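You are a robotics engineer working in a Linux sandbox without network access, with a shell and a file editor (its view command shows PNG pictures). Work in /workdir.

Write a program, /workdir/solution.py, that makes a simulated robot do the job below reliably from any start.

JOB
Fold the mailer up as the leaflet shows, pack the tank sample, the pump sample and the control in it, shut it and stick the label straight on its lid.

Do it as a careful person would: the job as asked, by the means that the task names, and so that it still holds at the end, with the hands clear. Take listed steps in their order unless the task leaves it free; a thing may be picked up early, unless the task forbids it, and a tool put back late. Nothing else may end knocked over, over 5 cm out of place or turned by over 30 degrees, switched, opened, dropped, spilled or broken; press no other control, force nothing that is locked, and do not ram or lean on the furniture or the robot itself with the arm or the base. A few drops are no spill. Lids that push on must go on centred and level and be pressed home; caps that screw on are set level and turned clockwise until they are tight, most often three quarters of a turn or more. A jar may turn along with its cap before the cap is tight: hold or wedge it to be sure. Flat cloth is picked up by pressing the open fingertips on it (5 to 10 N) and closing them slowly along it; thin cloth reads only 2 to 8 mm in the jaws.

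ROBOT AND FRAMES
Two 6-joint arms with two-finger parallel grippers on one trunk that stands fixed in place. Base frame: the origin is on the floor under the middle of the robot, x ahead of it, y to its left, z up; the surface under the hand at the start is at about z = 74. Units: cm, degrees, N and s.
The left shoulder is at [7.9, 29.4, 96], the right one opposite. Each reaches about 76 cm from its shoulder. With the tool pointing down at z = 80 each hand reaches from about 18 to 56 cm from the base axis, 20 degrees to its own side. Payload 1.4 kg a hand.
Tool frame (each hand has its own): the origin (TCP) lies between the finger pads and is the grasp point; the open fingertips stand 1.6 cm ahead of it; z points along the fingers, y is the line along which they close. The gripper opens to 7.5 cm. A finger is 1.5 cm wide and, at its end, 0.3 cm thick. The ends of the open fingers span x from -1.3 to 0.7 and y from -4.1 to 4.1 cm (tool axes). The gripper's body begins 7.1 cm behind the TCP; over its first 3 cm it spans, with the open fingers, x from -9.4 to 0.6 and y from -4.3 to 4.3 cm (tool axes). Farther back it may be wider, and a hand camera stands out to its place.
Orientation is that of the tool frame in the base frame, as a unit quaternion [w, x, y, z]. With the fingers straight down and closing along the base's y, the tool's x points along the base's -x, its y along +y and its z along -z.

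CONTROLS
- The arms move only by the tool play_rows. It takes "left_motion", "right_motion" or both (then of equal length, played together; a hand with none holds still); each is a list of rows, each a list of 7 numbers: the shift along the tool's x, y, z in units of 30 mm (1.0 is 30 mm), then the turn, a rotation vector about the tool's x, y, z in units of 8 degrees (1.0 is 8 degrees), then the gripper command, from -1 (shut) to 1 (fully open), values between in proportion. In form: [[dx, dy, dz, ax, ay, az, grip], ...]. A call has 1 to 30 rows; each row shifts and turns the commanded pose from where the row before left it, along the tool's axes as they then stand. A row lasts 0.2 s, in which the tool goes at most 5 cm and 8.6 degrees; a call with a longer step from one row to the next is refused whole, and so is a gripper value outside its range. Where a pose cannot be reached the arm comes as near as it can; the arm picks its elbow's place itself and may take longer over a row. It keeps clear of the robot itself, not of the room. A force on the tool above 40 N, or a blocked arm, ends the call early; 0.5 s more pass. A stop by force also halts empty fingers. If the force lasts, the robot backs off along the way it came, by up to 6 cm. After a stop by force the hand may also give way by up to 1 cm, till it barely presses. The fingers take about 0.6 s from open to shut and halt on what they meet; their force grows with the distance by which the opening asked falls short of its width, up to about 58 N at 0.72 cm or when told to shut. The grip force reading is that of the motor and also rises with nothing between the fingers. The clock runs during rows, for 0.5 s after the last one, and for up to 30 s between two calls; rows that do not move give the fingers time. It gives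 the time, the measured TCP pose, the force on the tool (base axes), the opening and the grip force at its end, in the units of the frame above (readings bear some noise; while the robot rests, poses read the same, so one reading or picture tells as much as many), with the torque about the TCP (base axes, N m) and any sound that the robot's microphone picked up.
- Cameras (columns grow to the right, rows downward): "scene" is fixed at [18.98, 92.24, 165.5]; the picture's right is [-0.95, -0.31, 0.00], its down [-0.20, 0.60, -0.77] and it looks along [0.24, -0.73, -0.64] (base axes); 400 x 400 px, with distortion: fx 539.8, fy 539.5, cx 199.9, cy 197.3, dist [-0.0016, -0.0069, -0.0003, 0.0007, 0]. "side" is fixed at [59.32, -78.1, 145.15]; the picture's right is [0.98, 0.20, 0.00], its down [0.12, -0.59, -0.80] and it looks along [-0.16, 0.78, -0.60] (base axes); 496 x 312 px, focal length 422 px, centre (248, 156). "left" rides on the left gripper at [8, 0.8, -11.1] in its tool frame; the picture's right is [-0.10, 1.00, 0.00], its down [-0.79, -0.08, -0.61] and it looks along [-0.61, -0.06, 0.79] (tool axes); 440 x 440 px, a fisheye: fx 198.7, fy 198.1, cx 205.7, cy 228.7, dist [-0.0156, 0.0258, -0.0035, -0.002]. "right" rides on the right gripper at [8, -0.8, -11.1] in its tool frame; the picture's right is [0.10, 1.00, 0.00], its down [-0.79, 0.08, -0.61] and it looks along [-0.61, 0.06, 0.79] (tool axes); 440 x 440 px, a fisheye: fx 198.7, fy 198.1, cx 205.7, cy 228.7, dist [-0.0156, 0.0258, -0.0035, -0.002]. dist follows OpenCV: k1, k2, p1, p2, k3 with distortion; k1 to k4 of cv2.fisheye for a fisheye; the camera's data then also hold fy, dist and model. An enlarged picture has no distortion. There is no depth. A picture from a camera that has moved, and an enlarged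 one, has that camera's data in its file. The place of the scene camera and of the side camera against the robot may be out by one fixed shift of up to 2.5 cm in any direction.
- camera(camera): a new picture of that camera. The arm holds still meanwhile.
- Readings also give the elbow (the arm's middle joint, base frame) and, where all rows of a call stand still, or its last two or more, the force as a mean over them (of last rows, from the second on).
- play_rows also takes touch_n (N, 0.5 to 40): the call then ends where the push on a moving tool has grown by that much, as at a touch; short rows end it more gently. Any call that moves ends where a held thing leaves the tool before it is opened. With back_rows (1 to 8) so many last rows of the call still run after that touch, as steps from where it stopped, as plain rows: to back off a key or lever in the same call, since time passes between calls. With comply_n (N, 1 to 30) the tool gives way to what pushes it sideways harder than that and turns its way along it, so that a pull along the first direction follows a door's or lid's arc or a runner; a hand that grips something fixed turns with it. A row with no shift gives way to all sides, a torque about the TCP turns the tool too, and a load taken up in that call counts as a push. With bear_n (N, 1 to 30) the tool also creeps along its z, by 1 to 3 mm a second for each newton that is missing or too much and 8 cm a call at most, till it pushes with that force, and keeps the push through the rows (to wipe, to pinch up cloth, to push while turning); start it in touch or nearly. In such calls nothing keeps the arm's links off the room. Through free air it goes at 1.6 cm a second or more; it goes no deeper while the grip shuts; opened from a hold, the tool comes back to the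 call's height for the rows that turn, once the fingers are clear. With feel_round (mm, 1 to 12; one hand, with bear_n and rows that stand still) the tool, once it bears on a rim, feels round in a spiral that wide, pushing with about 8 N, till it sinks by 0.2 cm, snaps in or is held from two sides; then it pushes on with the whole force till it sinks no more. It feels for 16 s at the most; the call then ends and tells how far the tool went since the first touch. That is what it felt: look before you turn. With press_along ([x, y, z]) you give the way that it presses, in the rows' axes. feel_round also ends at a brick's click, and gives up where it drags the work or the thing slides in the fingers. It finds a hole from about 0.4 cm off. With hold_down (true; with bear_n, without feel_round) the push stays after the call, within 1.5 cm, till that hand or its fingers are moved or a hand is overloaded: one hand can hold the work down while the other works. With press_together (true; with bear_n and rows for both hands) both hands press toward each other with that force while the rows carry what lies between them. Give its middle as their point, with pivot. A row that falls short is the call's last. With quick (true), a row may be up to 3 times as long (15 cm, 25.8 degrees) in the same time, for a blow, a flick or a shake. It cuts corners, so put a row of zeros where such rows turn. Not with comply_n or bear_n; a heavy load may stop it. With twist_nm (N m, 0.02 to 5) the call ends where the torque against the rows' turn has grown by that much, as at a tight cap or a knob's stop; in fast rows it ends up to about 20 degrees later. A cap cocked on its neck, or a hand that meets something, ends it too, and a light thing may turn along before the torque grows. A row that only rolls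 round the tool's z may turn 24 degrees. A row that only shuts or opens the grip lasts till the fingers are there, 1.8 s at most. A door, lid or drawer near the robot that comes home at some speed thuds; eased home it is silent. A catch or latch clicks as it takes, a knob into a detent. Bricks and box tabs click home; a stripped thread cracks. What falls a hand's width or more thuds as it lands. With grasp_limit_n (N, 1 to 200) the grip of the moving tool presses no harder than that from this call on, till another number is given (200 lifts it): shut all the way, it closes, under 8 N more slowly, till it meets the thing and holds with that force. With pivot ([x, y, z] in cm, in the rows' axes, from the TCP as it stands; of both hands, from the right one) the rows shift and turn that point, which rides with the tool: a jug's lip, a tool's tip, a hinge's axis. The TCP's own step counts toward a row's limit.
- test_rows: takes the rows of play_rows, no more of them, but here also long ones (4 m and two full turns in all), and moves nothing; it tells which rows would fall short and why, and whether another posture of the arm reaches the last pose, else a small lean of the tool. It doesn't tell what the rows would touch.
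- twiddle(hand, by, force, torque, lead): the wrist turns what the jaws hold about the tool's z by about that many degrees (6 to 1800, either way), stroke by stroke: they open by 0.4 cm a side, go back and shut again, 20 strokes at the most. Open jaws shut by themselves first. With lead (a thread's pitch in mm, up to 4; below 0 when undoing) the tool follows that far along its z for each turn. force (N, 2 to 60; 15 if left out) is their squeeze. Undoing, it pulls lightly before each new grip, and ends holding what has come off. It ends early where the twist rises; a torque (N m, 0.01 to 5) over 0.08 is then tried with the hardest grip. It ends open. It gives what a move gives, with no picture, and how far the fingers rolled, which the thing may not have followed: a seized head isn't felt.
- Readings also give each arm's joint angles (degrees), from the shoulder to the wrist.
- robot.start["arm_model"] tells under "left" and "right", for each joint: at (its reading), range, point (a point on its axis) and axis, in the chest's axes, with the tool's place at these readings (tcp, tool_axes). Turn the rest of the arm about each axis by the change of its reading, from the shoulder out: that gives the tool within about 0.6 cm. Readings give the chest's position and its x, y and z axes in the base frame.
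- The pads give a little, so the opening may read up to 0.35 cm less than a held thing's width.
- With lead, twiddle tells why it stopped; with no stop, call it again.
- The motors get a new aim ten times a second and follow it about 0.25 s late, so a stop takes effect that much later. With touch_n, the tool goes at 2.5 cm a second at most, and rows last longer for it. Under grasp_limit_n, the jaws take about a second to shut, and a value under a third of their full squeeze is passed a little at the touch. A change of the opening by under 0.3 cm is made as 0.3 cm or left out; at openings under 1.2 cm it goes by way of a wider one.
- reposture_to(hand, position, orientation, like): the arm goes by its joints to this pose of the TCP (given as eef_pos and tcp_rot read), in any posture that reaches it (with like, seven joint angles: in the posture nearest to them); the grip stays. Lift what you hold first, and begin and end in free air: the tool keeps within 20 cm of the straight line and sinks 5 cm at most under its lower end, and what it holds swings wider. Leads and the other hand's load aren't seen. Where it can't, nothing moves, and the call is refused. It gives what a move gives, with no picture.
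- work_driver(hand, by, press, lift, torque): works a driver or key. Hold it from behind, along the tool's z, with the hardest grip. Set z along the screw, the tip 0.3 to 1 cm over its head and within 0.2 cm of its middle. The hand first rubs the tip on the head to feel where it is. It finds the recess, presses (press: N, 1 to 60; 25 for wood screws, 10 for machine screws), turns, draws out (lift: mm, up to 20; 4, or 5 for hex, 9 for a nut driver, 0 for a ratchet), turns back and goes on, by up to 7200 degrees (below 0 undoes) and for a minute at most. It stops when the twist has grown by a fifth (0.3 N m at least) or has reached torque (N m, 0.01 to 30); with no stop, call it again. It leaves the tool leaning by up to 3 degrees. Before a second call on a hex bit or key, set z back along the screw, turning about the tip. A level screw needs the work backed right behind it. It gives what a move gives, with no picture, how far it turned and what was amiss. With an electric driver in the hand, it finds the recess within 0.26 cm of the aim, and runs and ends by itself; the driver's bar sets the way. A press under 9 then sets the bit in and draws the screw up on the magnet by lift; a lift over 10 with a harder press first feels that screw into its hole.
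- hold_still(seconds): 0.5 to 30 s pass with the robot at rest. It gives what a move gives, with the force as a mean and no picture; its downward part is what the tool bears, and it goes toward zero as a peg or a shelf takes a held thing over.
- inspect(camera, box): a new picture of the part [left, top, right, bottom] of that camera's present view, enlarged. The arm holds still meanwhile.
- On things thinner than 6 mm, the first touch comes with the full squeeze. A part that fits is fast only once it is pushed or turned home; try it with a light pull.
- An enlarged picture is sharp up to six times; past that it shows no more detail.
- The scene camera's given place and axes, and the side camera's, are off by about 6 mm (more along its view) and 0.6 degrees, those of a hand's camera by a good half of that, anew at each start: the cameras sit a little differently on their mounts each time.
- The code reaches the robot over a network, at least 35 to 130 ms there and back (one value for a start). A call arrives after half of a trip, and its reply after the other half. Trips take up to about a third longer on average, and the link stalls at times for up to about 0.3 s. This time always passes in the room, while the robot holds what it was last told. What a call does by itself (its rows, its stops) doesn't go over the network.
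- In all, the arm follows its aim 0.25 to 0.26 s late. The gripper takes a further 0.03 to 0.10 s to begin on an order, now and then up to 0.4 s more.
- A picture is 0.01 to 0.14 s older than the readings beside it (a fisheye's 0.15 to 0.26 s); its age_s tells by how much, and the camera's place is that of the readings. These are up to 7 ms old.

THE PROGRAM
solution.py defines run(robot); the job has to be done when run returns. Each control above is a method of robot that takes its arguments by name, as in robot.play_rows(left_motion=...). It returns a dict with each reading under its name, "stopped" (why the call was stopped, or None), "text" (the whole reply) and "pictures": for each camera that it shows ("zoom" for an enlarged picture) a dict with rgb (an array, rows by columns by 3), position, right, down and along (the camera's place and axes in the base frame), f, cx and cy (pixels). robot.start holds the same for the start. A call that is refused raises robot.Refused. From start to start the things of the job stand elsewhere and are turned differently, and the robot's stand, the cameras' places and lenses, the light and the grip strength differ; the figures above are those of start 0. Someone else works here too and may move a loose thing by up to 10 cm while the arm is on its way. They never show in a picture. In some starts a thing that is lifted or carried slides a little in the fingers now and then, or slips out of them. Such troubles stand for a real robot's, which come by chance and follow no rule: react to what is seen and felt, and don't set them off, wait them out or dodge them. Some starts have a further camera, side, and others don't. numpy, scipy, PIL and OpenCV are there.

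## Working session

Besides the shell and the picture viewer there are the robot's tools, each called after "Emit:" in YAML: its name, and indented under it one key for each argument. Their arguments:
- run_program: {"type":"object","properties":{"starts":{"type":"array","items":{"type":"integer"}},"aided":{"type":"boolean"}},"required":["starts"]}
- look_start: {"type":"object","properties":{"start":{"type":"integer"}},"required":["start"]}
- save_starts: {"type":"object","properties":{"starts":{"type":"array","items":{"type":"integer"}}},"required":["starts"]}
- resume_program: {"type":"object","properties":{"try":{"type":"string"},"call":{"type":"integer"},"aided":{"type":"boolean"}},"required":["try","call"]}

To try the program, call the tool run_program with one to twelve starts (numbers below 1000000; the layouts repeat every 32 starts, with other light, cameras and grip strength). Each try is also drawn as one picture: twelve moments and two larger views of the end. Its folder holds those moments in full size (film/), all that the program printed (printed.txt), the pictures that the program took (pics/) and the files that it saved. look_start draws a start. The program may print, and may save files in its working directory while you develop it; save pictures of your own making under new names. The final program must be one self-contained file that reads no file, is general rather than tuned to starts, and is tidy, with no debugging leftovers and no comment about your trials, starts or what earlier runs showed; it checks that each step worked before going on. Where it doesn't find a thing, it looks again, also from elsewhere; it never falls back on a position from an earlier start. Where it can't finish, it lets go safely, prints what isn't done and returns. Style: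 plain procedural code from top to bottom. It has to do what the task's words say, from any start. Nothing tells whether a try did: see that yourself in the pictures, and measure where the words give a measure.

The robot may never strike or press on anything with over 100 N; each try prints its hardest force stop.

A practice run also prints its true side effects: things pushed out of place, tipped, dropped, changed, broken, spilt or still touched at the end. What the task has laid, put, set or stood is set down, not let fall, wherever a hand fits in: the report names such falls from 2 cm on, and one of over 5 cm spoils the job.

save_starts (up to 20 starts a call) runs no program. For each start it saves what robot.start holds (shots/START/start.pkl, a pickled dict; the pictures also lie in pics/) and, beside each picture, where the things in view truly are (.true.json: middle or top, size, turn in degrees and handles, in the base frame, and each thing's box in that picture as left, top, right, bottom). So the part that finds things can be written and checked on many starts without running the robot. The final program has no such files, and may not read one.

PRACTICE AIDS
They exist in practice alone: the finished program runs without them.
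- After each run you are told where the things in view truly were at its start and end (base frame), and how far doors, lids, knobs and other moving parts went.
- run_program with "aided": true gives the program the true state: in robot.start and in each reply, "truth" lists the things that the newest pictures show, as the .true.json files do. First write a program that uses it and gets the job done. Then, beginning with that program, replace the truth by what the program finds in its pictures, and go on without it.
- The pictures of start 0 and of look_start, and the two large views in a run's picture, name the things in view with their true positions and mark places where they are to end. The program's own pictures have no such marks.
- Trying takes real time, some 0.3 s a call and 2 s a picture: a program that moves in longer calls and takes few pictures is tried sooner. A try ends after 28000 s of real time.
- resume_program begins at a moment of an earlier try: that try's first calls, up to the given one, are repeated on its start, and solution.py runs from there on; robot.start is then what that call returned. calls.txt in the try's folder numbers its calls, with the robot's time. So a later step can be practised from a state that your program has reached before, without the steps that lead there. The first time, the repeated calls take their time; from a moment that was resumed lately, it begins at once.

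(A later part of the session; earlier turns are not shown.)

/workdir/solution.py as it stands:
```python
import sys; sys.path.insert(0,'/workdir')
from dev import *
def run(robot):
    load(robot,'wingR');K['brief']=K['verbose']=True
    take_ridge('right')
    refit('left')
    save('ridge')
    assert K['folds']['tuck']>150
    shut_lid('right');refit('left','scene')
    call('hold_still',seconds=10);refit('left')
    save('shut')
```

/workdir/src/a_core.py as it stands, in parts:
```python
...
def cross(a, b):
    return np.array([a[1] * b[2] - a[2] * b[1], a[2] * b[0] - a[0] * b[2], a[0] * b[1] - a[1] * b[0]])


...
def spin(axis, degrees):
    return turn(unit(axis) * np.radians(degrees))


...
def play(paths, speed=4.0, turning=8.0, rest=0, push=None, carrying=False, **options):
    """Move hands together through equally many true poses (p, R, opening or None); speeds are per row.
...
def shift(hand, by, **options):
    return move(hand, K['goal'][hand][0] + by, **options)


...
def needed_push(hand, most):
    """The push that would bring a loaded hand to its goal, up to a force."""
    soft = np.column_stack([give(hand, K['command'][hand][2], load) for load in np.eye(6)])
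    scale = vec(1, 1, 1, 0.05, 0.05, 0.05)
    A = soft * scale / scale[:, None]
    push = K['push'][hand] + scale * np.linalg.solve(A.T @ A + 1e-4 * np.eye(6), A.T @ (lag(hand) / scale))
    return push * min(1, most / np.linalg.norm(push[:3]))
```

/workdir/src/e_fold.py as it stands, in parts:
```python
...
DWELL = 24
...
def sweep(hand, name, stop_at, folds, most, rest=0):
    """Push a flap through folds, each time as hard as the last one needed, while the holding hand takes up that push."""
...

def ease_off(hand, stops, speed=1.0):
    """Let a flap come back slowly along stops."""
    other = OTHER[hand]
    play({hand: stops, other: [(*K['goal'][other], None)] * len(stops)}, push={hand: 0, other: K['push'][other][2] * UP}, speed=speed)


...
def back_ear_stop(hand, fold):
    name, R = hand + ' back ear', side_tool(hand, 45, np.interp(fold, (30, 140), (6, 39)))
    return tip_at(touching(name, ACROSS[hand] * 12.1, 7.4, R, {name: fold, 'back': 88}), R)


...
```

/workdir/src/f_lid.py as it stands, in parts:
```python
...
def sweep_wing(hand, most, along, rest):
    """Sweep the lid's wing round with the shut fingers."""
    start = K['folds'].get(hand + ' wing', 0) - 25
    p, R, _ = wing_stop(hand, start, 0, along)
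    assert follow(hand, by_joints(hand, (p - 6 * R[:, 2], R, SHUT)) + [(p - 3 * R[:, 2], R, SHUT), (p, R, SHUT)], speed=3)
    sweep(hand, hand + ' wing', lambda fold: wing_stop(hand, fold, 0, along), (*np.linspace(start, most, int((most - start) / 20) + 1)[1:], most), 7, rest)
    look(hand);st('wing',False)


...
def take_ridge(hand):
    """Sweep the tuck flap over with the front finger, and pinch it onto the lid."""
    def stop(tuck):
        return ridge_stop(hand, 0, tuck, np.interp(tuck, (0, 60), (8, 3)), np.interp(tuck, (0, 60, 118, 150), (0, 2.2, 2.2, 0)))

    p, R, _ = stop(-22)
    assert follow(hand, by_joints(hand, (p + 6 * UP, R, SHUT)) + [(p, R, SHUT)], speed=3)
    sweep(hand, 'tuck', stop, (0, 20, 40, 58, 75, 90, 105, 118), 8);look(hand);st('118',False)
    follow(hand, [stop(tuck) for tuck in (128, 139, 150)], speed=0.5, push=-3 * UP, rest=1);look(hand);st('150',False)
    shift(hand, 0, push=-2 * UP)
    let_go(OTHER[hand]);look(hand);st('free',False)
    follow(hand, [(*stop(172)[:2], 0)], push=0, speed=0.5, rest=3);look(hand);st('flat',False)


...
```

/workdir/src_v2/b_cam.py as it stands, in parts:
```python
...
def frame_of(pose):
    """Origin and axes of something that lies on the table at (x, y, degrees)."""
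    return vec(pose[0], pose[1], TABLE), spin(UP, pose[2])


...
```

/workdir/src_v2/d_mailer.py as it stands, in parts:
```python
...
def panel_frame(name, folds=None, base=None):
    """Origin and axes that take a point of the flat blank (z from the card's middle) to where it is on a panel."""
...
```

```bash
cd /workdir; cat src/b_cam.py src/c_survey.py; diff src_v2/e_fold.py src/e_fold.py; cat pp.sh pics.sh mont.py
```

```text
# ---------------------------------------------------------------- cameras

def view_of(picture):
    """A picture with its camera as a place and a matrix of the axes right, down and along."""
    u, _, v = np.linalg.svd(np.column_stack([picture['right'], picture['down'], picture['along']]))
    return dict(rgb=picture['rgb'], p=np.array(picture['position'], float), R=u @ v,
                f=vec(picture['f'], picture.get('fy', picture['f'])), c=vec(picture['cx'], picture['cy']) - 0.5,
                fisheye=picture['dist'] if picture.get('model') == 'fisheye' else None)


def project(view, points):
    X = (np.atleast_2d(points) - view['p']) @ view['R']
    if view['fisheye'] is None:
        return X[:, :2] / np.maximum(X[:, 2:], 1e-3) * view['f'] + view['c']
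    k = view['fisheye']
    r = np.hypot(X[:, 0], X[:, 1]) + 1e-9
    t = np.minimum(np.arctan2(r, X[:, 2]), 1.45)
    s = t * t
    return X[:, :2] * (t * (1 + s * (k[0] + s * (k[1] + s * (k[2] + s * k[3])))) / r)[:, None] * view['f'] + view['c']


def rays(view, pixels):
    m = (np.atleast_2d(pixels) - view['c']) / view['f']
    r = np.linalg.norm(m, axis=1) + 1e-9
    t = np.arctan(r)
    if view['fisheye'] is not None:
        k, t = view['fisheye'], r
        for _ in range(5):
            s = np.minimum(t * t, 2.1)
            t = r / (1 + s * (k[0] + s * (k[1] + s * (k[2] + s * k[3]))))
    return np.column_stack([m * (np.sin(t) / r)[:, None], np.cos(t)]) @ view['R'].T


def on_level(view, pixels, z):
    d = rays(view, pixels)
    return view['p'] + d * ((z - view['p'][2]) / np.minimum(d[:, 2], -1e-3))[:, None]


def in_picture(view, pixels):
    h, w = view['rgb'].shape[:2]
    inside = (pixels[:, 0] > 3) & (pixels[:, 0] < w - 4) & (pixels[:, 1] > 3) & (pixels[:, 1] < h - 4)
    if view['fisheye'] is not None:
        inside &= np.linalg.norm((pixels - view['c']) / view['f'], axis=1) < 1.07
    return inside


def nudged(view, x):
    """The view with its camera shifted by x[:3] and turned by x[3:]."""
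    return dict(view, p=view['p'] + x[:3], R=turn(x[3:]) @ view['R'])


def hand_view(hand, picture):
    """A hand camera's picture with the readings and the camera's given place in the tool frame."""
    view = view_of(picture)
    p, R, q = reading(hand)
    view.update(hand=hand, reading=(p, R, q), width=width(hand), mount=(R.T @ (view['p'] - p), R.T @ view['R']))
    return placed(view)


def placed(view, error=None):
    """A hand camera's view, put where the calibration says that the camera is."""
    e = K['error'][view['hand']] if error is None else error
    p, R = true_pose(view['hand'], *view['reading'], e)
    return dict(view, p=p + R @ (view['mount'][0] + e[18:21]), R=R @ turn(e[21:24]) @ view['mount'][1], tool=(p, R))


def look(camera):
    picture = call('camera', camera=camera)['pictures'][camera]
    if camera in HANDS:
        return hand_view(camera, picture)
    return nudged(view_of(picture), K['fixed'].get(camera, np.zeros(6)))


def blueness(rgb):
    f = rgb.astype(np.float32)
    return cv2.GaussianBlur(f[..., 2] - f[..., 0], (0, 0), 0.6)


def sample(image, pixels):
    return map_coordinates(image, [pixels[..., 1], pixels[..., 0]], order=1, mode='nearest')


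def find_steps(image, pixels, normals, reach):
    """The strongest fall of the image along each normal: its place, its height and the value before it."""
    s = np.arange(-reach - 3, reach + 3.01, 0.5)
    profile = sample(image, pixels[:, None] + s[None, :, None] * normals[:, None])
    fall, s = (profile[:, :-4] - profile[:, 4:])[:, 4:-4], s[6:-6]
    k = np.clip(np.argmax(fall * (1 - 0.3 * (s / reach) ** 2), 1), 1, len(s) - 2)
    i = np.arange(len(pixels))
    a, b, c = fall[i, k - 1], fall[i, k], fall[i, k + 1]
    offset = s[k] + 0.25 * np.clip((a - c) / np.minimum(a - 2 * b + c, -1e-3), -1, 1)
    return pixels + offset[:, None] * normals, b, profile[i, k + 1]


def picture_normals(view, points, tangents, outward):
    """Pixels of edge points and the edges' normals in the picture, toward the side of `outward`."""
    u = project(view, points)
    t = project(view, points + 0.05 * tangents) - u
    n = np.column_stack([t[:, 1], -t[:, 0]]) / (np.linalg.norm(t, axis=1)[:, None] + 1e-9)
    return u, n * np.where(((project(view, points + 0.05 * outward) - u) * n).sum(1) < 0, -1, 1)[:, None]


# ---------------------------------------------------------------- the flat blank and calibration

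# Half of the blank's outline, in runs, in the mailer's frame: x across, y toward the lid.
OUTLINE = [[(1.0, -10.87), (8.53, -10.87)],
           [(8.53, -10.7), (10.67, -10.53), (13.2, -9.07), (13.2, -5.78)],
           [(13.4, -5.25), (14.69, -5.25)], [(14.69, -4.85), (20.88, -4.53), (20.88, -1.0)],
           [(20.88, 1.0), (20.88, 4.53), (14.69, 4.85)], [(14.69, 5.25), (13.4, 5.25)],
           [(13.2, 5.78), (13.2, 9.07), (10.67, 10.53), (9.2, 10.65)],
           [(8.9, 11.45), (9.95, 12.1), (11.0, 13.1), (11.9, 14.25), (12.6, 15.35), (12.6, 18.41), (7.77, 20.2)],
           [(7.27, 20.9), (7.27, 23.7), (7.1, 24.55), (6.62, 25.28), (5.9, 25.76), (5.07, 25.93), (0.0, 25.93)]]
CARD = 0.3


def blank_edges():
    points, normals = [], []
    for run_ in OUTLINE:
        for a, b in zip(np.array(run_[:-1]), np.array(run_[1:])):
            length = np.linalg.norm(b - a)
            d, count = (b - a) / length, max(1, int((length - 0.4) / 0.5))
            for f in (np.arange(count) + 0.5) / count:
                p = a + d * (0.2 + f * (length - 0.4))
                points += [(s * p[0], p[1], CARD) for s in (1, -1)]
                normals += [(s * d[1], -d[0], 0) for s in (1, -1)]
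    return np.array(points), np.array(normals)


def frame_of(pose):
    """Origin and axes of something that lies on the table at (x, y, degrees)."""
    return vec(pose[0], pose[1], TABLE), spin(UP, pose[2])


def fit_camera_to_blank(view, pose, reaches):
    """Move the camera till the blank's outline fits: the view, the fit's weight matrix and the edge points used."""
    origin, axes = frame_of(pose)
    points, normals = blank_edges()
    points, normals = origin + points @ axes.T, normals @ axes.T
    blue, bright = blueness(view['rgb']), view['rgb'].max(2).astype(np.float32)
    x = np.zeros(6)
    for reach in reaches:
        u, n = picture_normals(nudged(view, x), points, np.cross(normals, UP), normals)
        found, fall, before = find_steps(blue, u, n, reach)
        good = (fall > np.maximum(10, 0.3 * before)) & (before > 15) & in_picture(view, found)
        good &= sample(bright, found + 3 * n) > 0.5 * sample(bright, found - 2.5 * n)
        fit = least_squares(lambda x: np.r_[((project(nudged(view, x), points[good]) - found[good]) * n[good]).sum(1),
                                            x[:3] / 4, x[3:] / 0.2], x, loss='cauchy', f_scale=max(0.4, reach / 5))
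        x = fit.x
    count = int((np.abs(fit.fun[:-6]) < 0.7).sum())
    return nudged(view, x), fit.jac.T @ fit.jac / 0.6 ** 2, count if count > 0.8 * good.sum() else 0


# A finger's outline as its own camera sees it, from the pad's plane outward.
FINGER = np.array([[0.7, 2.6, -5.6], [0.62, 0.73, -1.25], [0.62, 0.2, 1.55], [0.62, 0, 1.6], [-0.55, 0, 1.6], [-2.9, 0, -1.2]])
FINGER_BIAS = vec(0, 0.07, 0.13)


def fingertip_shift(views):
    """By how much the camera's given place is off, judged at the open fingertips in several pictures."""
    points, tangents, outward = [], [], []
    for a, b, parts, side in ((0, 1, np.linspace(0.3, 0.9, 8), 1), (1, 2, np.linspace(0.15, 0.85, 8), 1),
                              (3, 4, np.linspace(0.35, 0.75, 3), -1), (4, 5, np.linspace(0.15, 0.9, 8), -1)):
        for f in parts:
            for s in (1, -1):
                points.append((FINGER[a] + (FINGER[b] - FINGER[a]) * f + vec(0, views[0]['width'] / 2, 0)) * (1, s, 1))
                tangents.append(unit(FINGER[b] - FINGER[a]) * (1, s, 1))
                outward.append(vec(0, s * side, 0))
    points, tangents, outward = np.array(points), np.array(tangents), np.array(outward)
    view = dict(views[0], p=views[0]['mount'][0], R=views[0]['mount'][1])
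    dark = -cv2.GaussianBlur(np.mean([v['rgb'].max(2) for v in views], 0).astype(np.float32), (0, 0), 0.6)
    x = np.zeros(6)
    for reach in (9, 6, 3, 2):
        u, n = picture_normals(nudged(view, x), points, tangents, outward)
        found, fall, _ = find_steps(dark, u, n, reach)
        good = fall > 10
        fit = least_squares(lambda x: np.r_[((project(nudged(view, x), points[good]) - found[good]) * n[good]).sum(1),
                                            x[:3] * 0.7, x[3:] * 50], x, loss='cauchy', f_scale=max(0.4, reach / 4))
        x = fit.x
    if (np.abs(fit.fun[:-6]) < 0.6).sum() < 0.6 * len(points):
        return None
    return x[:3] + cross(x[3:], vec(0, 0, 1.6) - view['p']) - FINGER_BIAS


def sight_blank(view, reaches):
    """Keep where a hand camera stands against the flat blank, for the calibration."""
    fitted, weight, count = fit_camera_to_blank(view, K['pose'], reaches)
    if count < 70:
        return False
    origin, axes = frame_of(K['pose'])
    spread = np.linalg.inv(weight) + np.diag([0.08 ** 2] * 3 + [0.0025 ** 2] * 3)
    K['sights'].append(dict(view=dict(view, rgb=None), p=axes.T @ (fitted['p'] - origin), R=axes.T @ fitted['R'],
                            weight=np.linalg.cholesky(np.linalg.inv(spread)).T, lie=K['lie']))
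    return True


def calibrate():
    """Fit both arms' errors and each lie of the blank to all sightings."""
    lies = sorted({s['lie'] for s in K['sights']})
    K['lies'][K['lie']] = K['pose']
    x = np.r_[np.concatenate([(K['error'][hand] - ERROR_MEAN) / ERROR_SPREAD for hand in HANDS]),
              np.concatenate([K['lies'][lie] for lie in lies])]

    def sight_misfit(x, sight):
        k, j = 24 * HANDS.index(sight['view']['hand']), 48 + 3 * lies.index(sight['lie'])
        view = placed(sight['view'], ERROR_MEAN + ERROR_SPREAD * x[k:k + 24])
        origin, axes = frame_of(x[j:j + 3])
        return sight['weight'] @ np.r_[origin + axes @ sight['p'] - view['p'], rotvec(axes @ sight['R'] @ view['R'].T)]

    for _ in range(3):
        rows, values = [np.eye(48, len(x))], [x[:48]]
        for k, hand in enumerate(HANDS):
            if K['tips'].get(hand) is not None:
                lever = vec(0, 0, 1.6) - K['mount'][hand]
                row = np.zeros((3, len(x)))
                row[:, 24 * k + 18:24 * k + 24] = np.hstack([np.eye(3), np.cross(np.eye(3), lever).T]) * ERROR_SPREAD[18:]
                rows.append(row / 0.06)
                values.append((row @ x - K['tips'][hand]) / 0.06)
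        for sight in K['sights']:
            k, j = 24 * HANDS.index(sight['view']['hand']), 48 + 3 * lies.index(sight['lie'])
            value, row = sight_misfit(x, sight), np.zeros((6, len(x)))
            for i in [*range(k, k + 24), *range(j, j + 3)]:
                row[:, i] = (sight_misfit(x + 1e-3 * np.eye(1, len(x), i)[0], sight) - value) / 1e-3
            sight['misfit'] = np.linalg.norm(value)
            trust = 1.0 if len(K['sights']) < 5 else min(1, (5 / max(sight['misfit'], 1e-6)) ** 0.5)
            rows.append(row * trust)
            values.append(value * trust)
        x = x - np.linalg.lstsq(np.vstack(rows), np.concatenate(values), rcond=None)[0]
    for k, hand in enumerate(HANDS):
        K['error'][hand] = ERROR_MEAN + ERROR_SPREAD * x[24 * k:24 * k + 24]
        K['goal'][hand] = true_pose(hand, *K['command'][hand])
    for k, lie in enumerate(lies):
        K['lies'][lie] = x[48 + 3 * k:51 + 3 * k]
    K['pose'] = K['lies'][K['lie']]


# ---------------------------------------------------------------- finding the blank

def blue_score(rgb):
    """1 where a picture shows blue card, -1 where it shows something else, 0 where it is too dark to tell."""
    f = cv2.GaussianBlur(rgb.astype(np.float32), (0, 0), 0.8)
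    tint = (f[..., 2] - f[..., 0]) / (f[..., 2] + f[..., 0] + 20)
    score = np.clip((tint - 0.13) / 0.06, -1, 1)
    return np.where((score < 0) & (f.max(2) < 55), 0, score).astype(np.float32)


def table_map(view, image, z=TABLE):
    """An image of a view laid onto a level plane: rows along x from 0, columns along y from -60, 0.5 cm apart."""
    x, y = np.mgrid[0:100:0.5, -60:70:0.5]
    points = np.column_stack([x.ravel(), y.ravel(), np.full(x.size, z)])
    u = project(view, points)
    seen = in_picture(view, u) & ((points - view['p']) @ view['R'][:, 2] > 0)
    return (sample(image, u) * seen).reshape(x.shape).astype(np.float32)


def search_blank(views, yaws):
    """The pose at which the blank's shape fits the blue in the views best, and the share of it that they show."""
    blue = np.clip(sum(table_map(view, blue_score(view['rgb'])) for view in views), -1, 1)
    half = np.array([p for run_ in OUTLINE for p in run_])
    outline = np.vstack([half, half[::-1] * (-1, 1)])
    best = (-np.inf, None)
    for yaw in yaws:
        shape = np.zeros((121, 121), np.float32)
        cv2.fillPoly(shape, [np.int32(np.round((outline @ spin(UP, yaw)[:2, :2].T * 2 + 60)[:, ::-1]))], 1)
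        scores = cv2.filter2D(blue, -1, 2 * shape - cv2.dilate(shape, np.ones((9, 9))), borderType=cv2.BORDER_CONSTANT)
        i, j = np.unravel_index(np.argmax(scores), scores.shape)
        if scores[i, j] / shape.sum() > best[0]:
            best = scores[i, j] / shape.sum(), vec(i / 2, j / 2 - 60, wrap(yaw))
    return best[1], best[0]


def aimed_at_blank(view):
    """The view moved over the table till the blank shows where it is taken to lie."""
    seen, _ = search_blank([view], K['pose'][2] + np.arange(-12, 13, 3))
    (a, A), (b, B) = frame_of(seen), frame_of(K['pose'])
    return dict(view, p=b + B @ A.T @ (view['p'] - a), R=B @ A.T @ view['R'])


def within_reach(hand, p, R, room=6):
    """The place nearest to p, toward the hand's shoulder, at which the tool can stand like this."""
    toward = unit(vec(14, 30 * SIDE[hand], p[2]) - p)
    return next((p + toward * d for d in range(0, 30, 2) if slack(hand, p + toward * d, R) > room), None)


def parking(hand):
    return vec(26, 40 * SIDE[hand], 98), tool(-UP, (-1, 0.3 * SIDE[hand], 0)), OPEN


def survey(hand):
    """Look at the flat blank from several sides, to learn where the hand truly is."""
    side, views = SIDE[hand], []
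    for ahead, inward, azimuth, height in ((0.1, 0.1, 170, 17), (0.7, 0.1, 180, 12), (0.5, 0.7, 130, 12), (0, 0.9, 90, 12),
                                           (0, 0.1, 95, 13), (0.3, 0.4, 215, 12)):
        R = tool((ahead, -side * inward, -1), (cos(azimuth), side * sin(azimuth), 0))
        origin, axes = frame_of(K['pose'])
        p = within_reach(hand, origin + 3 * axes[:, 1] + vec(-3, 3 * side, height), R)
        if p is None or not move(hand, p, R, OPEN, rest=1):
            continue
        views.append(look(hand))
        K['mount'][hand] = views[0]['mount'][0]
        if sight_blank(aimed_at_blank(views[-1]), (16, 10, 6, 3, 2)):
            calibrate()
    K['tips'][hand] = fingertip_shift(views)
    calibrate()
180,185c180,187
< def sweep(hand, stops, most, rest=0):
<     """Push a flap through stops, each time as hard as the last one needed, while the holding hand takes up that push."""
<     other = OTHER[hand]
<     for k, stop in enumerate(stops):
<         push = needed_push(hand, most)
<         level, arm = push[:3] * (1, 1, 0), (stop[0] - K['goal'][other][0]) / 100
---
> def sweep(hand, name, stop_at, folds, most, rest=0):
>     """Push a flap through folds, each time as hard as the last one needed, while the holding hand takes up that push."""
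>     other, last = OTHER[hand], None
>     for k, fold in enumerate(folds):
>         stop, normal = stop_at(fold), panel_frame(name, {name: fold})[1][:, 2]
>         force = np.linalg.norm(K['push'][hand][:3]) if last is None else needed_push(hand, 40)[:3] @ last
>         push, last = np.clip(force, 0, most) * normal, normal
>         level, arm = push * (1, 1, 0), (stop[0] - K['goal'][other][0]) / 100
188c190,191
<                     rest=rest * (k == len(stops) - 1))
---
>                     rest=rest * (k == len(folds) - 1))
>         K.get('verbose') and print('    sw',round(fold),round(force,1),np.round(-lag(hand)[:3]@frame_of(K['pose'])[1],1),np.round(-lag(other)[:3]@frame_of(K['pose'])[1],1))
206c209
<     sweep(hand, [stop(fold) for fold in (*np.arange(start + 20, 90, 15), *np.linspace(95, most, 7), most, most)], 24, DWELL);look(hand);st('pressed',False)
---
>     sweep(hand, 'front', stop, (*np.arange(start + 20, 90, 15), *np.linspace(95, most, 7), most, most), 24, DWELL);look(hand);st('pressed',False)
229c232
<     sweep(hand, [back_ear_stop(hand, fold) for fold in (*np.linspace(start, most, 10)[1:], most)], 8, DWELL)
---
>     sweep(hand, hand + ' back ear', lambda fold: back_ear_stop(hand, fold), (*np.linspace(start, most, 10)[1:], most), 6, DWELL)
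303d305
<     realign(hand)
#!/bin/bash
cat $(ls -d runs/* | tail -1)/printed.txt | sed -E "${1:-s/xxx//}"
#!/bin/bash
# usage: pics.sh cols scale [pattern] [rundir]
d=${4:-$(ls -d runs/* | tail -1)}
python3 mont.py v/a.png $1 $2 $(ls $d/pics/*.png | grep -v 000_ | grep -E "${3:-.}")
import sys,cv2,numpy as np
def mont(files,out,cols=2,scale=1.0,label=True):
    ims=[cv2.imread(f) if isinstance(f,str) else f for f in files]
    ims=[cv2.resize(i,None,fx=scale,fy=scale,interpolation=cv2.INTER_CUBIC) for i in ims]
    h=max(i.shape[0] for i in ims);w=max(i.shape[1] for i in ims)
    rows=(len(ims)+cols-1)//cols
    M=np.zeros((rows*h,cols*w,3),np.uint8)
    for k,i in enumerate(ims):
        if label and isinstance(files[k],str):
            i=i.copy();cv2.putText(i,'/'.join(files[k].split('/')[-3:]).replace('pics/','').replace('.png',''),(3,12),0,0.42,(0,255,255),1)
        M[(k//cols)*h:(k//cols)*h+i.shape[0],(k%cols)*w:(k%cols)*w+i.shape[1]]=i
    cv2.imwrite(out,M)
if __name__=='__main__':
    mont(sys.argv[4:],sys.argv[1],int(sys.argv[2]),float(sys.argv[3]))
```

```bash
cd /workdir; cat runs/090_start29/printed.txt | tail -50; echo; cat runs/091_start29/printed.txt | tail -40; echo; cat runs/092_start29/printed.txt | tail -40
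```

```text
   T#230 [41.0, 1.2, 74.2] -89.0 0 Llidwing=-1
   T#242 [41.2, 1.2, 74.3] -88.0 2 lid=2 Rlidwing=157
    wing l lag=[0.3 0 0.3]/0.9 w=0.20 push=[-1 -1.9 -3 0 0 -0.1] r lag=[0 0.1 0.1]/0.2 w=0.00 push=[1.4 2.7 0 -0.1 0 -0.2]
   T#245 [41.1, 1.2, 74.2] -88.0 1 lid=1 Rlidwing=91
saved wingR at call 245
   T#254 [41.0, 1.2, 74.3] -90.0 2 lid=4 Rlidwing=91 tuckflap=104
    105 l lag=[0.5 0.2 0.2]/1.9 w=0.23 push=[2.7 0.3 -3 0 0 0.2] r lag=[-1.2 0.1 -0.5]/2.8 w=4.46 push=[-3.9 -0.5 -3.3 0 0.1 0]
   ! 257 stopped in row 1 (right hand): the held thing left the tool; the commanded pose is now the measured one
Traceback (most recent call last):
  File "solution.py", line 9, in run
    take_ridge('right')
    ~~~~~~~~~~^^^^^^^^^
  File "/workdir/src/f_lid.py", line 57, in take_ridge
    sweep(hand, [stop(tuck) for tuck in (120, 135, 150)], 9);look(hand);st('150',False)
    ~~~~~^^^^^^^^^^^^^^^^^^^^^^^^^^^^^^^^^^^^^^^^^^^^^^^^^^^
  File "/workdir/src/e_fold.py", line 187, in sweep
    assert play({hand: [stop], other: [(*K['goal'][other], None)]}, push={hand: push, other: brace}, speed=0.8,
           ~~~~^^^^^^^^^^^^^^^^^^^^^^^^^^^^^^^^^^^^^^^^^^^^^^^^^^^^^^^^^^^^^^^^^^^^^^^^^^^^^^^^^^^^^^^^^^^^^^^^
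AssertionError

   T#254 [40.9, 1.1, 74.5] -90.0 4 lid=5 Rlidwing=91 tuckflap=90
    105 l lag=[0.6 0.2 0.2]/1.9 w=0.20 push=[3.3 0.6 -3 0 0 0.3] r lag=[-1.6 0.3 0.5]/3.2 w=4.46 push=[-4.7 -0.8 -3.4 0 0.2 0.1]
   T#258 [41.1, 1.1, 74.8] -89.0 8 lid=9 Rlidwing=91 tuckflap=94
    150 l lag=[0.7 -0.2 0.2]/2.1 w=0.20 push=[-2.1 -1.8 -3 0 0 -0.2] r lag=[-0.2 0.2 2.3]/1.8 w=2.05 push=[3 2.5 -8.1 0 0 0]
   T#263 [41.1, 1.1, 74.7] -89.0 7 lid=5 Rlidwing=91 tuckflap=97
    free l lag=[-0.2 0 -0.2]/0.5 w=3.00 push=[0 0 0 0 0 0] r lag=[0.1 0.3 2.5]/2.5 w=2.05 push=[0 0 -2 0 0 0]
   T#265 [41.3, 1.2, 75.6] -89.0 16 lid=5 Rlidwing=91 tuckflap=108
    flat l lag=[-0.2 0 -0.2]/0.6 w=3.00 push=[0 0 0 0 0 0] r lag=[1.3 0.5 2.7]/5.0 w=0.00 push=[0 0 0 0 0 0]
   T#266 [41.3, 1.2, 75.6] -89.0 16 lid=5 Rlidwing=91 tuckflap=108
saved ridge at call 266
Traceback (most recent call last):
  File "solution.py", line 8, in run
    assert K['folds']['tuck']>150
           ^^^^^^^^^^^^^^^^^^^^^^
AssertionError

    sw 0 0.0 [0.1 0 -0.2] [-0.1 0.3 0.3]
    sw 20 0.4 [0.1 1 -0.1] [-0.2 0.2 0.3]
    sw 40 2.4 [0 1 0.1] [-0.2 0.2 0.3]
    sw 58 3.4 [0 1.4 0.9] [-0.1 0.2 0.3]
    sw 75 5.3 [-0.1 1.9 0.9] [-0.1 0.1 0.3]
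    sw 90 6.5 [-0.1 2.3 0.9] [0 0 0.3]
    sw 105 6.4 [0 2.6 1] [0 0 0.3]
    sw 118 4.7 [0.1 2.4 1.3] [0 -0.1 0.3]
   T#255 [40.9, 1.3, 74.1] -90.0 0 Rlidwing=91 tuckflap=28
    118 l lag=[-0.1 0 0.3]/1.7 w=0.23 push=[-1.6 -0.1 -3 0 0 -0.1] r lag=[2.5 -0.1 1.3]/5.8 w=5.25 push=[2.3 0.1 -4.1 0 0 0]
   T#257 [40.9, 1.2, 74.1] -90.0 0 Rlidwing=91 tuckflap=30
    150 l lag=[-0.1 0 0.3]/1.7 w=0.23 push=[-1.6 -0.1 -3 0 0 -0.1] r lag=[1.9 -0.1 1]/3.9 w=1.95 push=[0 0 -3 0 0 0]
   T#262 [39.3, 1.2, 74.2] -97.0 0 lid=3 Rlidwing=91 tuckflap=14
    free l lag=[-0.2 0.1 -0.4]/0.6 w=3.04 push=[0 0 0 0 0 0] r lag=[0.5 -0.4 0.2]/1.4 w=1.98 push=[0 0 -2 0 0 0]
   T#264 [38.9, 1.2, 74.1] -98.0 0 lid=2 Rlidwing=91 tuckflap=14
    flat l lag=[-0.2 0.2 -0.4]/0.5 w=3.04 push=[0 0 0 0 0 0] r lag=[0 -0.1 0.1]/0.3 w=0.00 push=[0 0 0 0 0 0]
   T#265 [38.9, 1.2, 74.1] -98.0 0 lid=2 Rlidwing=91 tuckflap=14
saved ridge at call 265
Traceback (most recent call last):
  File "solution.py", line 8, in run
    assert K['folds']['tuck']>150
           ^^^^^^^^^^^^^^^^^^^^^^
AssertionError
```

```bash
cd /workdir; ls runs/090_start29 runs/090_start29/pics | head -60; ./pics.sh 3 1 . runs/090_start29; ls v | head -50
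```

```text
runs/090_start29:
calls.txt
film
film.png
pics
printed.txt
solution.py

runs/090_start29/pics:
274_zoom.json
274_zoom.png
279_right.json
279_right.png
292_right.json
292_right.png
295_right.json
295_right.png
304_right.json
304_right.png
a.png
b.png
cal2.pkl
flat.npy
```

View /workdir/v/a.png

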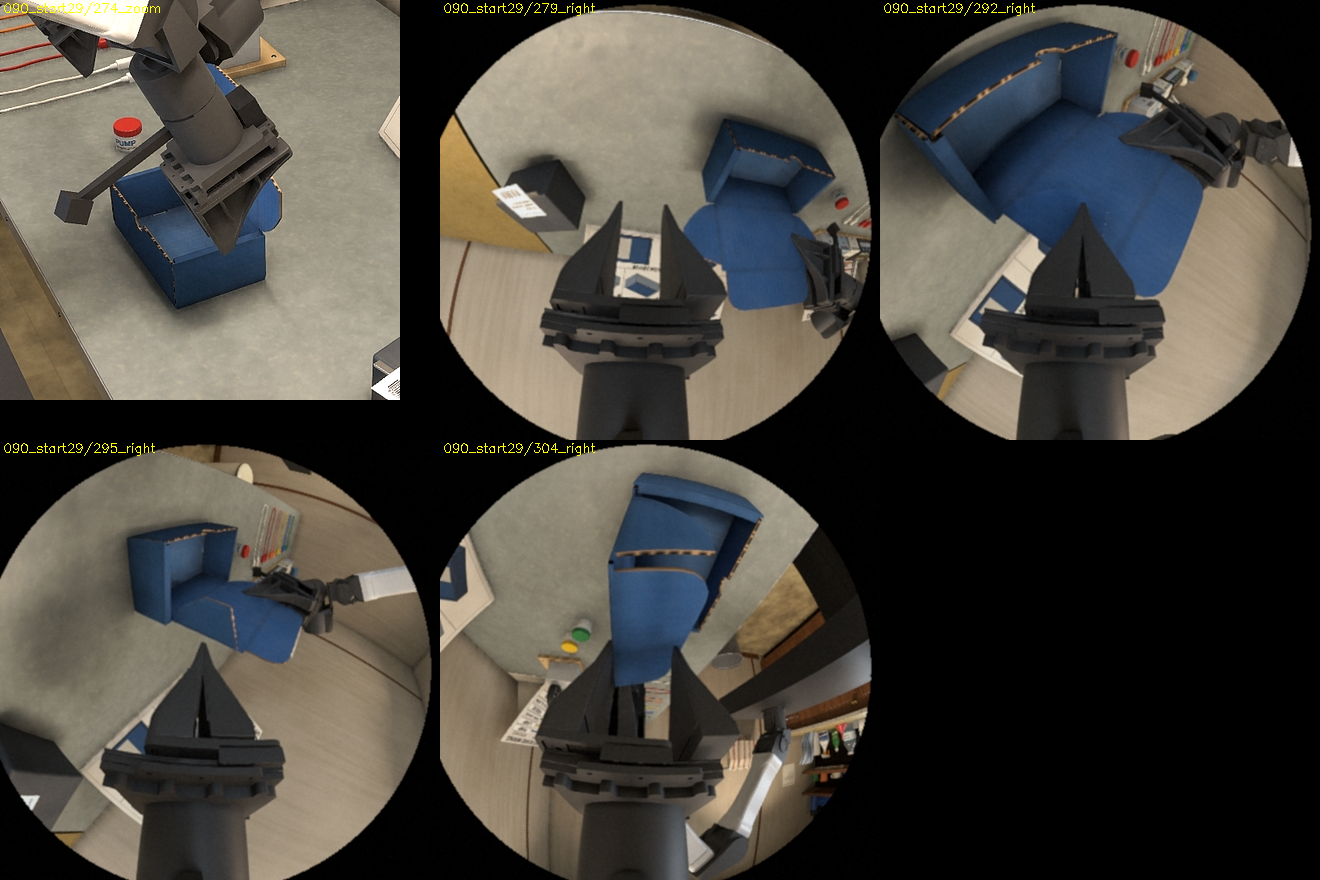

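```bash
cd /workdir; ./pics.sh 3 1 . runs/092_start29; cat runs/089_start29/solution.py; cat runs/089_start29/printed.txt | tail -30; cat runs/088_start29/printed.txt | tail
```

```text
import sys; sys.path.insert(0,'/workdir')
from dev import *
def run(robot):
    load(robot,'tray')
    shift('left',way(-14,0,5))
    hold_side('right');slide('right',vec(40,1,-90));let_go('right')
    shift('right',way(10,0,5));refit('scene')
    K['folds'].update(lid=0,tuck=0)
    save('tray2')
    hold_tuck('left');refit('right')
    fold_wing('right');refit('right')
    hold_tuck('right');let_go('left');refit('left')
    fold_wing('left');refit('left','scene')
    save('winged')
    take_ridge('left')
    save('ridge')
    shut_lid('left');refit('left','scene')
    call('hold_still',seconds=10);refit('left')
    save('shut')
    wing l lag=[0 -0.1 0]/0.3 w=0.00 push=[1.3 -0.9 -1.3 -0.2 -0.1 -0.1] r lag=[-2.6 -1.7 -4.9]/11.0 w=0.00 push=[-0.9 0.6 -10 0 0 0.1]
   T#269 [38.1, -1.0, 74.1] -66.0 0 Router=90 Rfrontear=89 Rwalltop=80 Rinner=99 ~front=90 Rbackear=89 back=90 ~Louter=90 ~Lfrontear=89 ~Lbackear=89 ~Lwalltop=80 ~Linner=99 Rlidwing=72 Llidwing=2
saved winged at call 269
   T#271 [38.1, -1.0, 74.1] -66.0 0 Router=90 Rfrontear=89 Rwalltop=80 Rinner=99 front=90 Rbackear=89 back=90 ~Louter=90 ~Lfrontear=89 ~Lbackear=89 ~Lwalltop=80 ~Linner=99 Rlidwing=72 Llidwing=2
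    tuck l lag=[0 0 -0.6]/0.7 w=0.00 push=[0 0 0 0 0 0] r lag=[-1.7 -1.1 -7.2]/16.9 w=0.00 push=[0 0 -12 0 0 0]
   T#274 [38.1, -1.1, 74.1] -66.0 0 Router=90 ~Rfrontear=89 Rwalltop=80 Rinner=99 front=90 ~Rbackear=89 back=90 ~Louter=90 ~Lfrontear=89 ~Lbackear=89 Lwalltop=80 ~Linner=99 Rlidwing=72 Llidwing=2
    on l lag=[-0.3 0.4 -0.8]/1.7 w=4.16 push=[0 0 -3 0 0 0] r lag=[-1.7 -1.1 -7.3]/16.9 w=0.00 push=[0 0 -12 0 0 0]
   T#277 [38.1, -1.1, 74.1] -66.0 0 Router=90 ~Rfrontear=89 Rwalltop=80 Rinner=99 ~front=90 ~Rbackear=89 back=90 ~Louter=90 ~Lfrontear=89 Lbackear=89 Lwalltop=80 ~Linner=99 Rlidwing=72 Llidwing=2
    off l lag=[-0.3 0.4 -1]/1.9 w=4.16 push=[0 0 -3 0 0 0] r lag=[0 0.1 0]/0.3 w=1.39 push=[0 0 0 0 0 0]
   T#279 [38.1, -1.1, 74.2] -66.0 0 ~Router=90 ~Rfrontear=89 Rwalltop=80 ~Rinner=99 ~front=90 ~Rbackear=89 back=90 Louter=90 ~Lfrontear=89 Lbackear=89 Lwalltop=80 Linner=99 lid=2 Rlidwing=72 Llidwing=2
    135 l lag=[-0.3 0.8 -0.3]/2.6 w=2.57 push=[0 0 -5 0 0 0] r lag=[0 0 0]/0.3 w=1.39 push=[0 0 0 0 0 0]
   T#281 [38.1, -1.1, 74.2] -66.0 0 ~Router=90 ~Rfrontear=89 Rwalltop=80 ~Rinner=99 ~front=90 ~Rbackear=89 back=90 Louter=90 ~Lfrontear=89 Lbackear=89 Lwalltop=80 Linner=99 lid=3 Rlidwing=72 Llidwing=2
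    165 l lag=[-0.5 0.6 0.7]/1.7 w=1.16 push=[0 0 -5 0 0 0] r lag=[0 0 0]/0.3 w=1.39 push=[0 0 0 0 0 0]
saved ridge at call 281
   T#283 [38.3, -1.3, 74.1] -66.0 0 ~Router=90 ~Rfrontear=89 Rwalltop=88 ~Rinner=99 front=90 ~Rbackear=89 back=90 Louter=90 ~Lfrontear=89 ~Lbackear=89 Lwalltop=80 Linner=99 lid=24 Rlidwing=73 Llidwing=1 tuckflap=11
    (30, 165, 28) l lag=[0 0.8 0.8]/2.1 w=1.19 push=[0 0 -6 0 0 0] r lag=[0 0 0]/0.3 w=1.39 push=[0 0 0 0 0 0]
   T#285 [38.7, -1.4, 74.1] -67.0 0 ~Router=90 ~Rfrontear=89 ~Rwalltop=88 ~Rinner=99 front=90 ~Rbackear=89 back=90 Louter=90 Lfrontear=89 ~Lbackear=89 Lwalltop=80 Linner=99 lid=28 Rlidwing=72 Llidwing=1 tuckflap=10
    (54, 122, 25) l lag=[1.8 1.2 2.1]/6.8 w=3.46 push=[0 0 -6 0 0 0] r lag=[0 0 0]/0.3 w=1.39 push=[0 0 0 0 0 0]
   T#287 [38.9, -1.4, 74.1] -68.0 0 ~Router=90 ~Rfrontear=89 ~Rwalltop=88 ~Rinner=99 front=90 ~Rbackear=89 back=90 Louter=90 Lfrontear=89 ~Lbackear=89 Lwalltop=80 Linner=99 lid=27 Rlidwing=72 Llidwing=1 tuckflap=8
    (67, 112, 20) l lag=[2 1 3.7]/9.8 w=4.62 push=[0 0 -6 0 0 0] r lag=[0 0 0]/0.3 w=1.39 push=[0 0 0 0 0 0]
   T#289 [39.2, -1.4, 74.1] -69.0 0 ~Router=90 ~Rfrontear=89 Rwalltop=96 ~Rinner=99 front=90 ~Rbackear=89 back=90 ~Louter=90 Lfrontear=89 ~Lbackear=89 Lwalltop=80 Linner=99 lid=27 Rlidwing=71 Llidwing=1
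    70 l lag=[3.5 1.1 3.1]/11.6 w=6.57 push=[0 0 -6 0 0 0] r lag=[0 0 0]/0.3 w=1.39 push=[0 0 0 0 0 0]
   T#291 [39.2, -1.4, 74.1] -69.0 0 ~Router=90 ~Rfrontear=89 Rwalltop=96 ~Rinner=99 front=90 ~Rbackear=89 back=91 ~Louter=90 Lfrontear=89 ~Lbackear=89 Lwalltop=80 Linner=99 lid=27 Rlidwing=70 Llidwing=1 tuckflap=3
    90 l lag=[3.9 1.3 4.8]/13.7 w=6.60 push=[0 0 -10 0 0 0] r lag=[0 0 0]/0.3 w=1.39 push=[0 0 0 0 0 0]
   ! 292 stopped in row 4 (left hand): the force on the tool passed its limit at 40 N (the readings are from after the stop); the commanded pose is now the measured one
   T#293 [38.9, -1.4, 74.2] -68.0 0 ~Router=90 ~Rfrontear=89 Rwalltop=95 ~Rinner=99 front=90 ~Rbackear=89 back=91 Louter=90 ~Lfrontear=89 ~Lbackear=89 Lwalltop=80 Linner=99 lid=21 Rlidwing=70 Llidwing=1 tuckflap=2
    pressed l lag=[0 0 0]/0.0 w=6.53 push=[0 0 0 0 0 0] r lag=[0 0 -0.1]/0.5 w=1.39 push=[0 0 0 0 0 0]
   T#298 [37.1, -1.9, 74.2] -62.0 0 Router=90 ~Rfrontear=89 Rwalltop=95 Rinner=84 front=90 ~Rbackear=89 back=91 ~Louter=90 ~Lfrontear=89 ~Lbackear=89 Lwalltop=80 ~Linner=99 lid=13 Rlidwing=70 Llidwing=1
   T#300 [37.1, -1.9, 74.2] -62.0 0 Router=90 ~Rfrontear=89 Rwalltop=95 Rinner=84 front=90 ~Rbackear=89 back=91 ~Louter=90 ~Lfrontear=89 ~Lbackear=89 Lwalltop=80 ~Linner=99 lid=13 Rlidwing=70 Llidwing=1
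saved shut at call 300
  File "<frozen runpy>", line 88, in _run_code
  File "solution.py", line 9, in run
    hold_tuck('left');refit('right')
    ~~~~~~~~~^^^^^^^^
  File "/workdir/src/f_lid.py", line 14, in hold_tuck
    assert follow(hand, by_joints(hand, tuck_grip(hand, fold, 4, 9)) + [tuck_grip(hand, fold, 4, 4)], speed=3)
           ~~~~~~^^^^^^^^^^^^^^^^^^^^^^^^^^^^^^^^^^^^^^^^^^^^^^^^^^^^^^^^^^^^^^^^^^^^^^^^^^^^^^^^^^^^^^^^^^^^^
AssertionError
```

View /workdir/v/a.png

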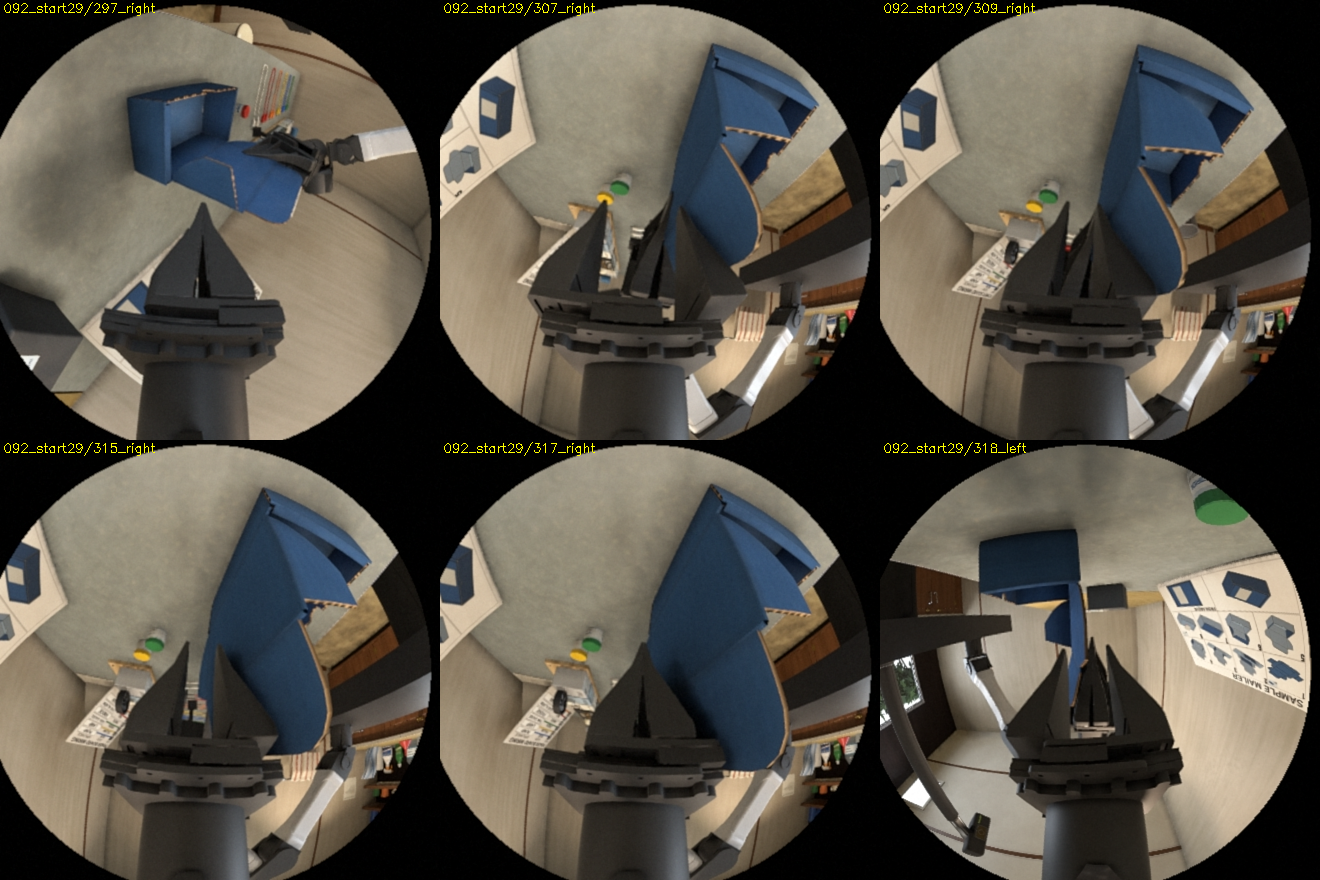

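```bash
cd /workdir; python3 - <<'E'
import re
s=open('src/e_fold.py').read()
a=s.index('def sweep(');b=s.index('def ease_off(')
s=s[:a]+'''def sweep(hand, name, stop_at, fold, end, most, rest=0):
    """Push a flap round its crease, no faster than the soft arm follows, while the holding hand takes up the push."""
    other, outward = OTHER[hand], PANELS[name][2]
    crease = panel_frame(name)[1] @ vec(outward[1], -outward[0], 0)
    for step in range(int((end - fold) / 10) + 4):
        behind = 15 * lag(hand)[:3] @ panel_frame(name, {name: fold})[1][:, 2]
        if fold == end and behind < 5:
            break
        ahead = min(np.clip(21 - behind, 0, 18), end - fold)
        fold = min(fold + ahead + 1e-6, end)
        stop, push = stop_at(fold), needed_push(hand, most)
        push[:3] = spin(crease, ahead) @ push[:3]
        level, arm = push[:3] * (1, 1, 0), (stop[0] - K['goal'][other][0]) / 100
        brace = np.r_[K['push'][other][2] * UP - 0.7 * level, -0.7 * cross(arm, level)[2] * UP]
        assert play({hand: [stop], other: [(*K['goal'][other], None)]}, push={hand: push, other: brace}, speed=0.8)
        K.get('verbose') and print('    sw',round(fold),np.round(push[:3]@frame_of(K['pose'])[1],1),np.round(-lag(hand)[:3]@frame_of(K['pose'])[1],1),np.round(-lag(other)[:3]@frame_of(K['pose'])[1],1))
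    if rest:
        shift(hand, 0, rest=rest)


'''+s[b:]
s=s.replace("sweep(hand, 'front', stop, (*np.arange(start + 20, 90, 15), *np.linspace(95, most, 7), most, most), 24, DWELL)","sweep(hand, 'front', stop, start, most, 24, DWELL)")
s=s.replace("lambda fold: back_ear_stop(hand, fold), (*np.linspace(start, most, 10)[1:], most), 6, DWELL)","lambda fold: back_ear_stop(hand, fold), start, most, 8, DWELL)")
open('src/e_fold.py','w').write(s)
s=open('src/f_lid.py').read()
s=s.replace("(*np.linspace(start, most, int((most - start) / 20) + 1)[1:], most), 7, rest)","start, most, 7, rest)")
s=s.replace("sweep(hand, 'tuck', stop, (0, 20, 40, 58, 75, 90, 105, 118), 8)","sweep(hand, 'tuck', stop, -22, 118, 9)")
open('src/f_lid.py','w').write(s)
E
grep -n "sweep(" src/*.py
```

```text
src/e_fold.py:180:def sweep(hand, name, stop_at, fold, end, most, rest=0):
src/e_fold.py:215:    sweep(hand, 'front', stop, start, most, 24, DWELL);look(hand);st('pressed',False)
src/e_fold.py:238:    sweep(hand, hand + ' back ear', lambda fold: back_ear_stop(hand, fold), start, most, 8, DWELL)
src/f_lid.py:28:    sweep(hand, hand + ' wing', lambda fold: wing_stop(hand, fold, 0, along), start, most, 7, rest)
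src/f_lid.py:56:    sweep(hand, 'tuck', stop, -22, 118, 9);look(hand);st('118',False)
```

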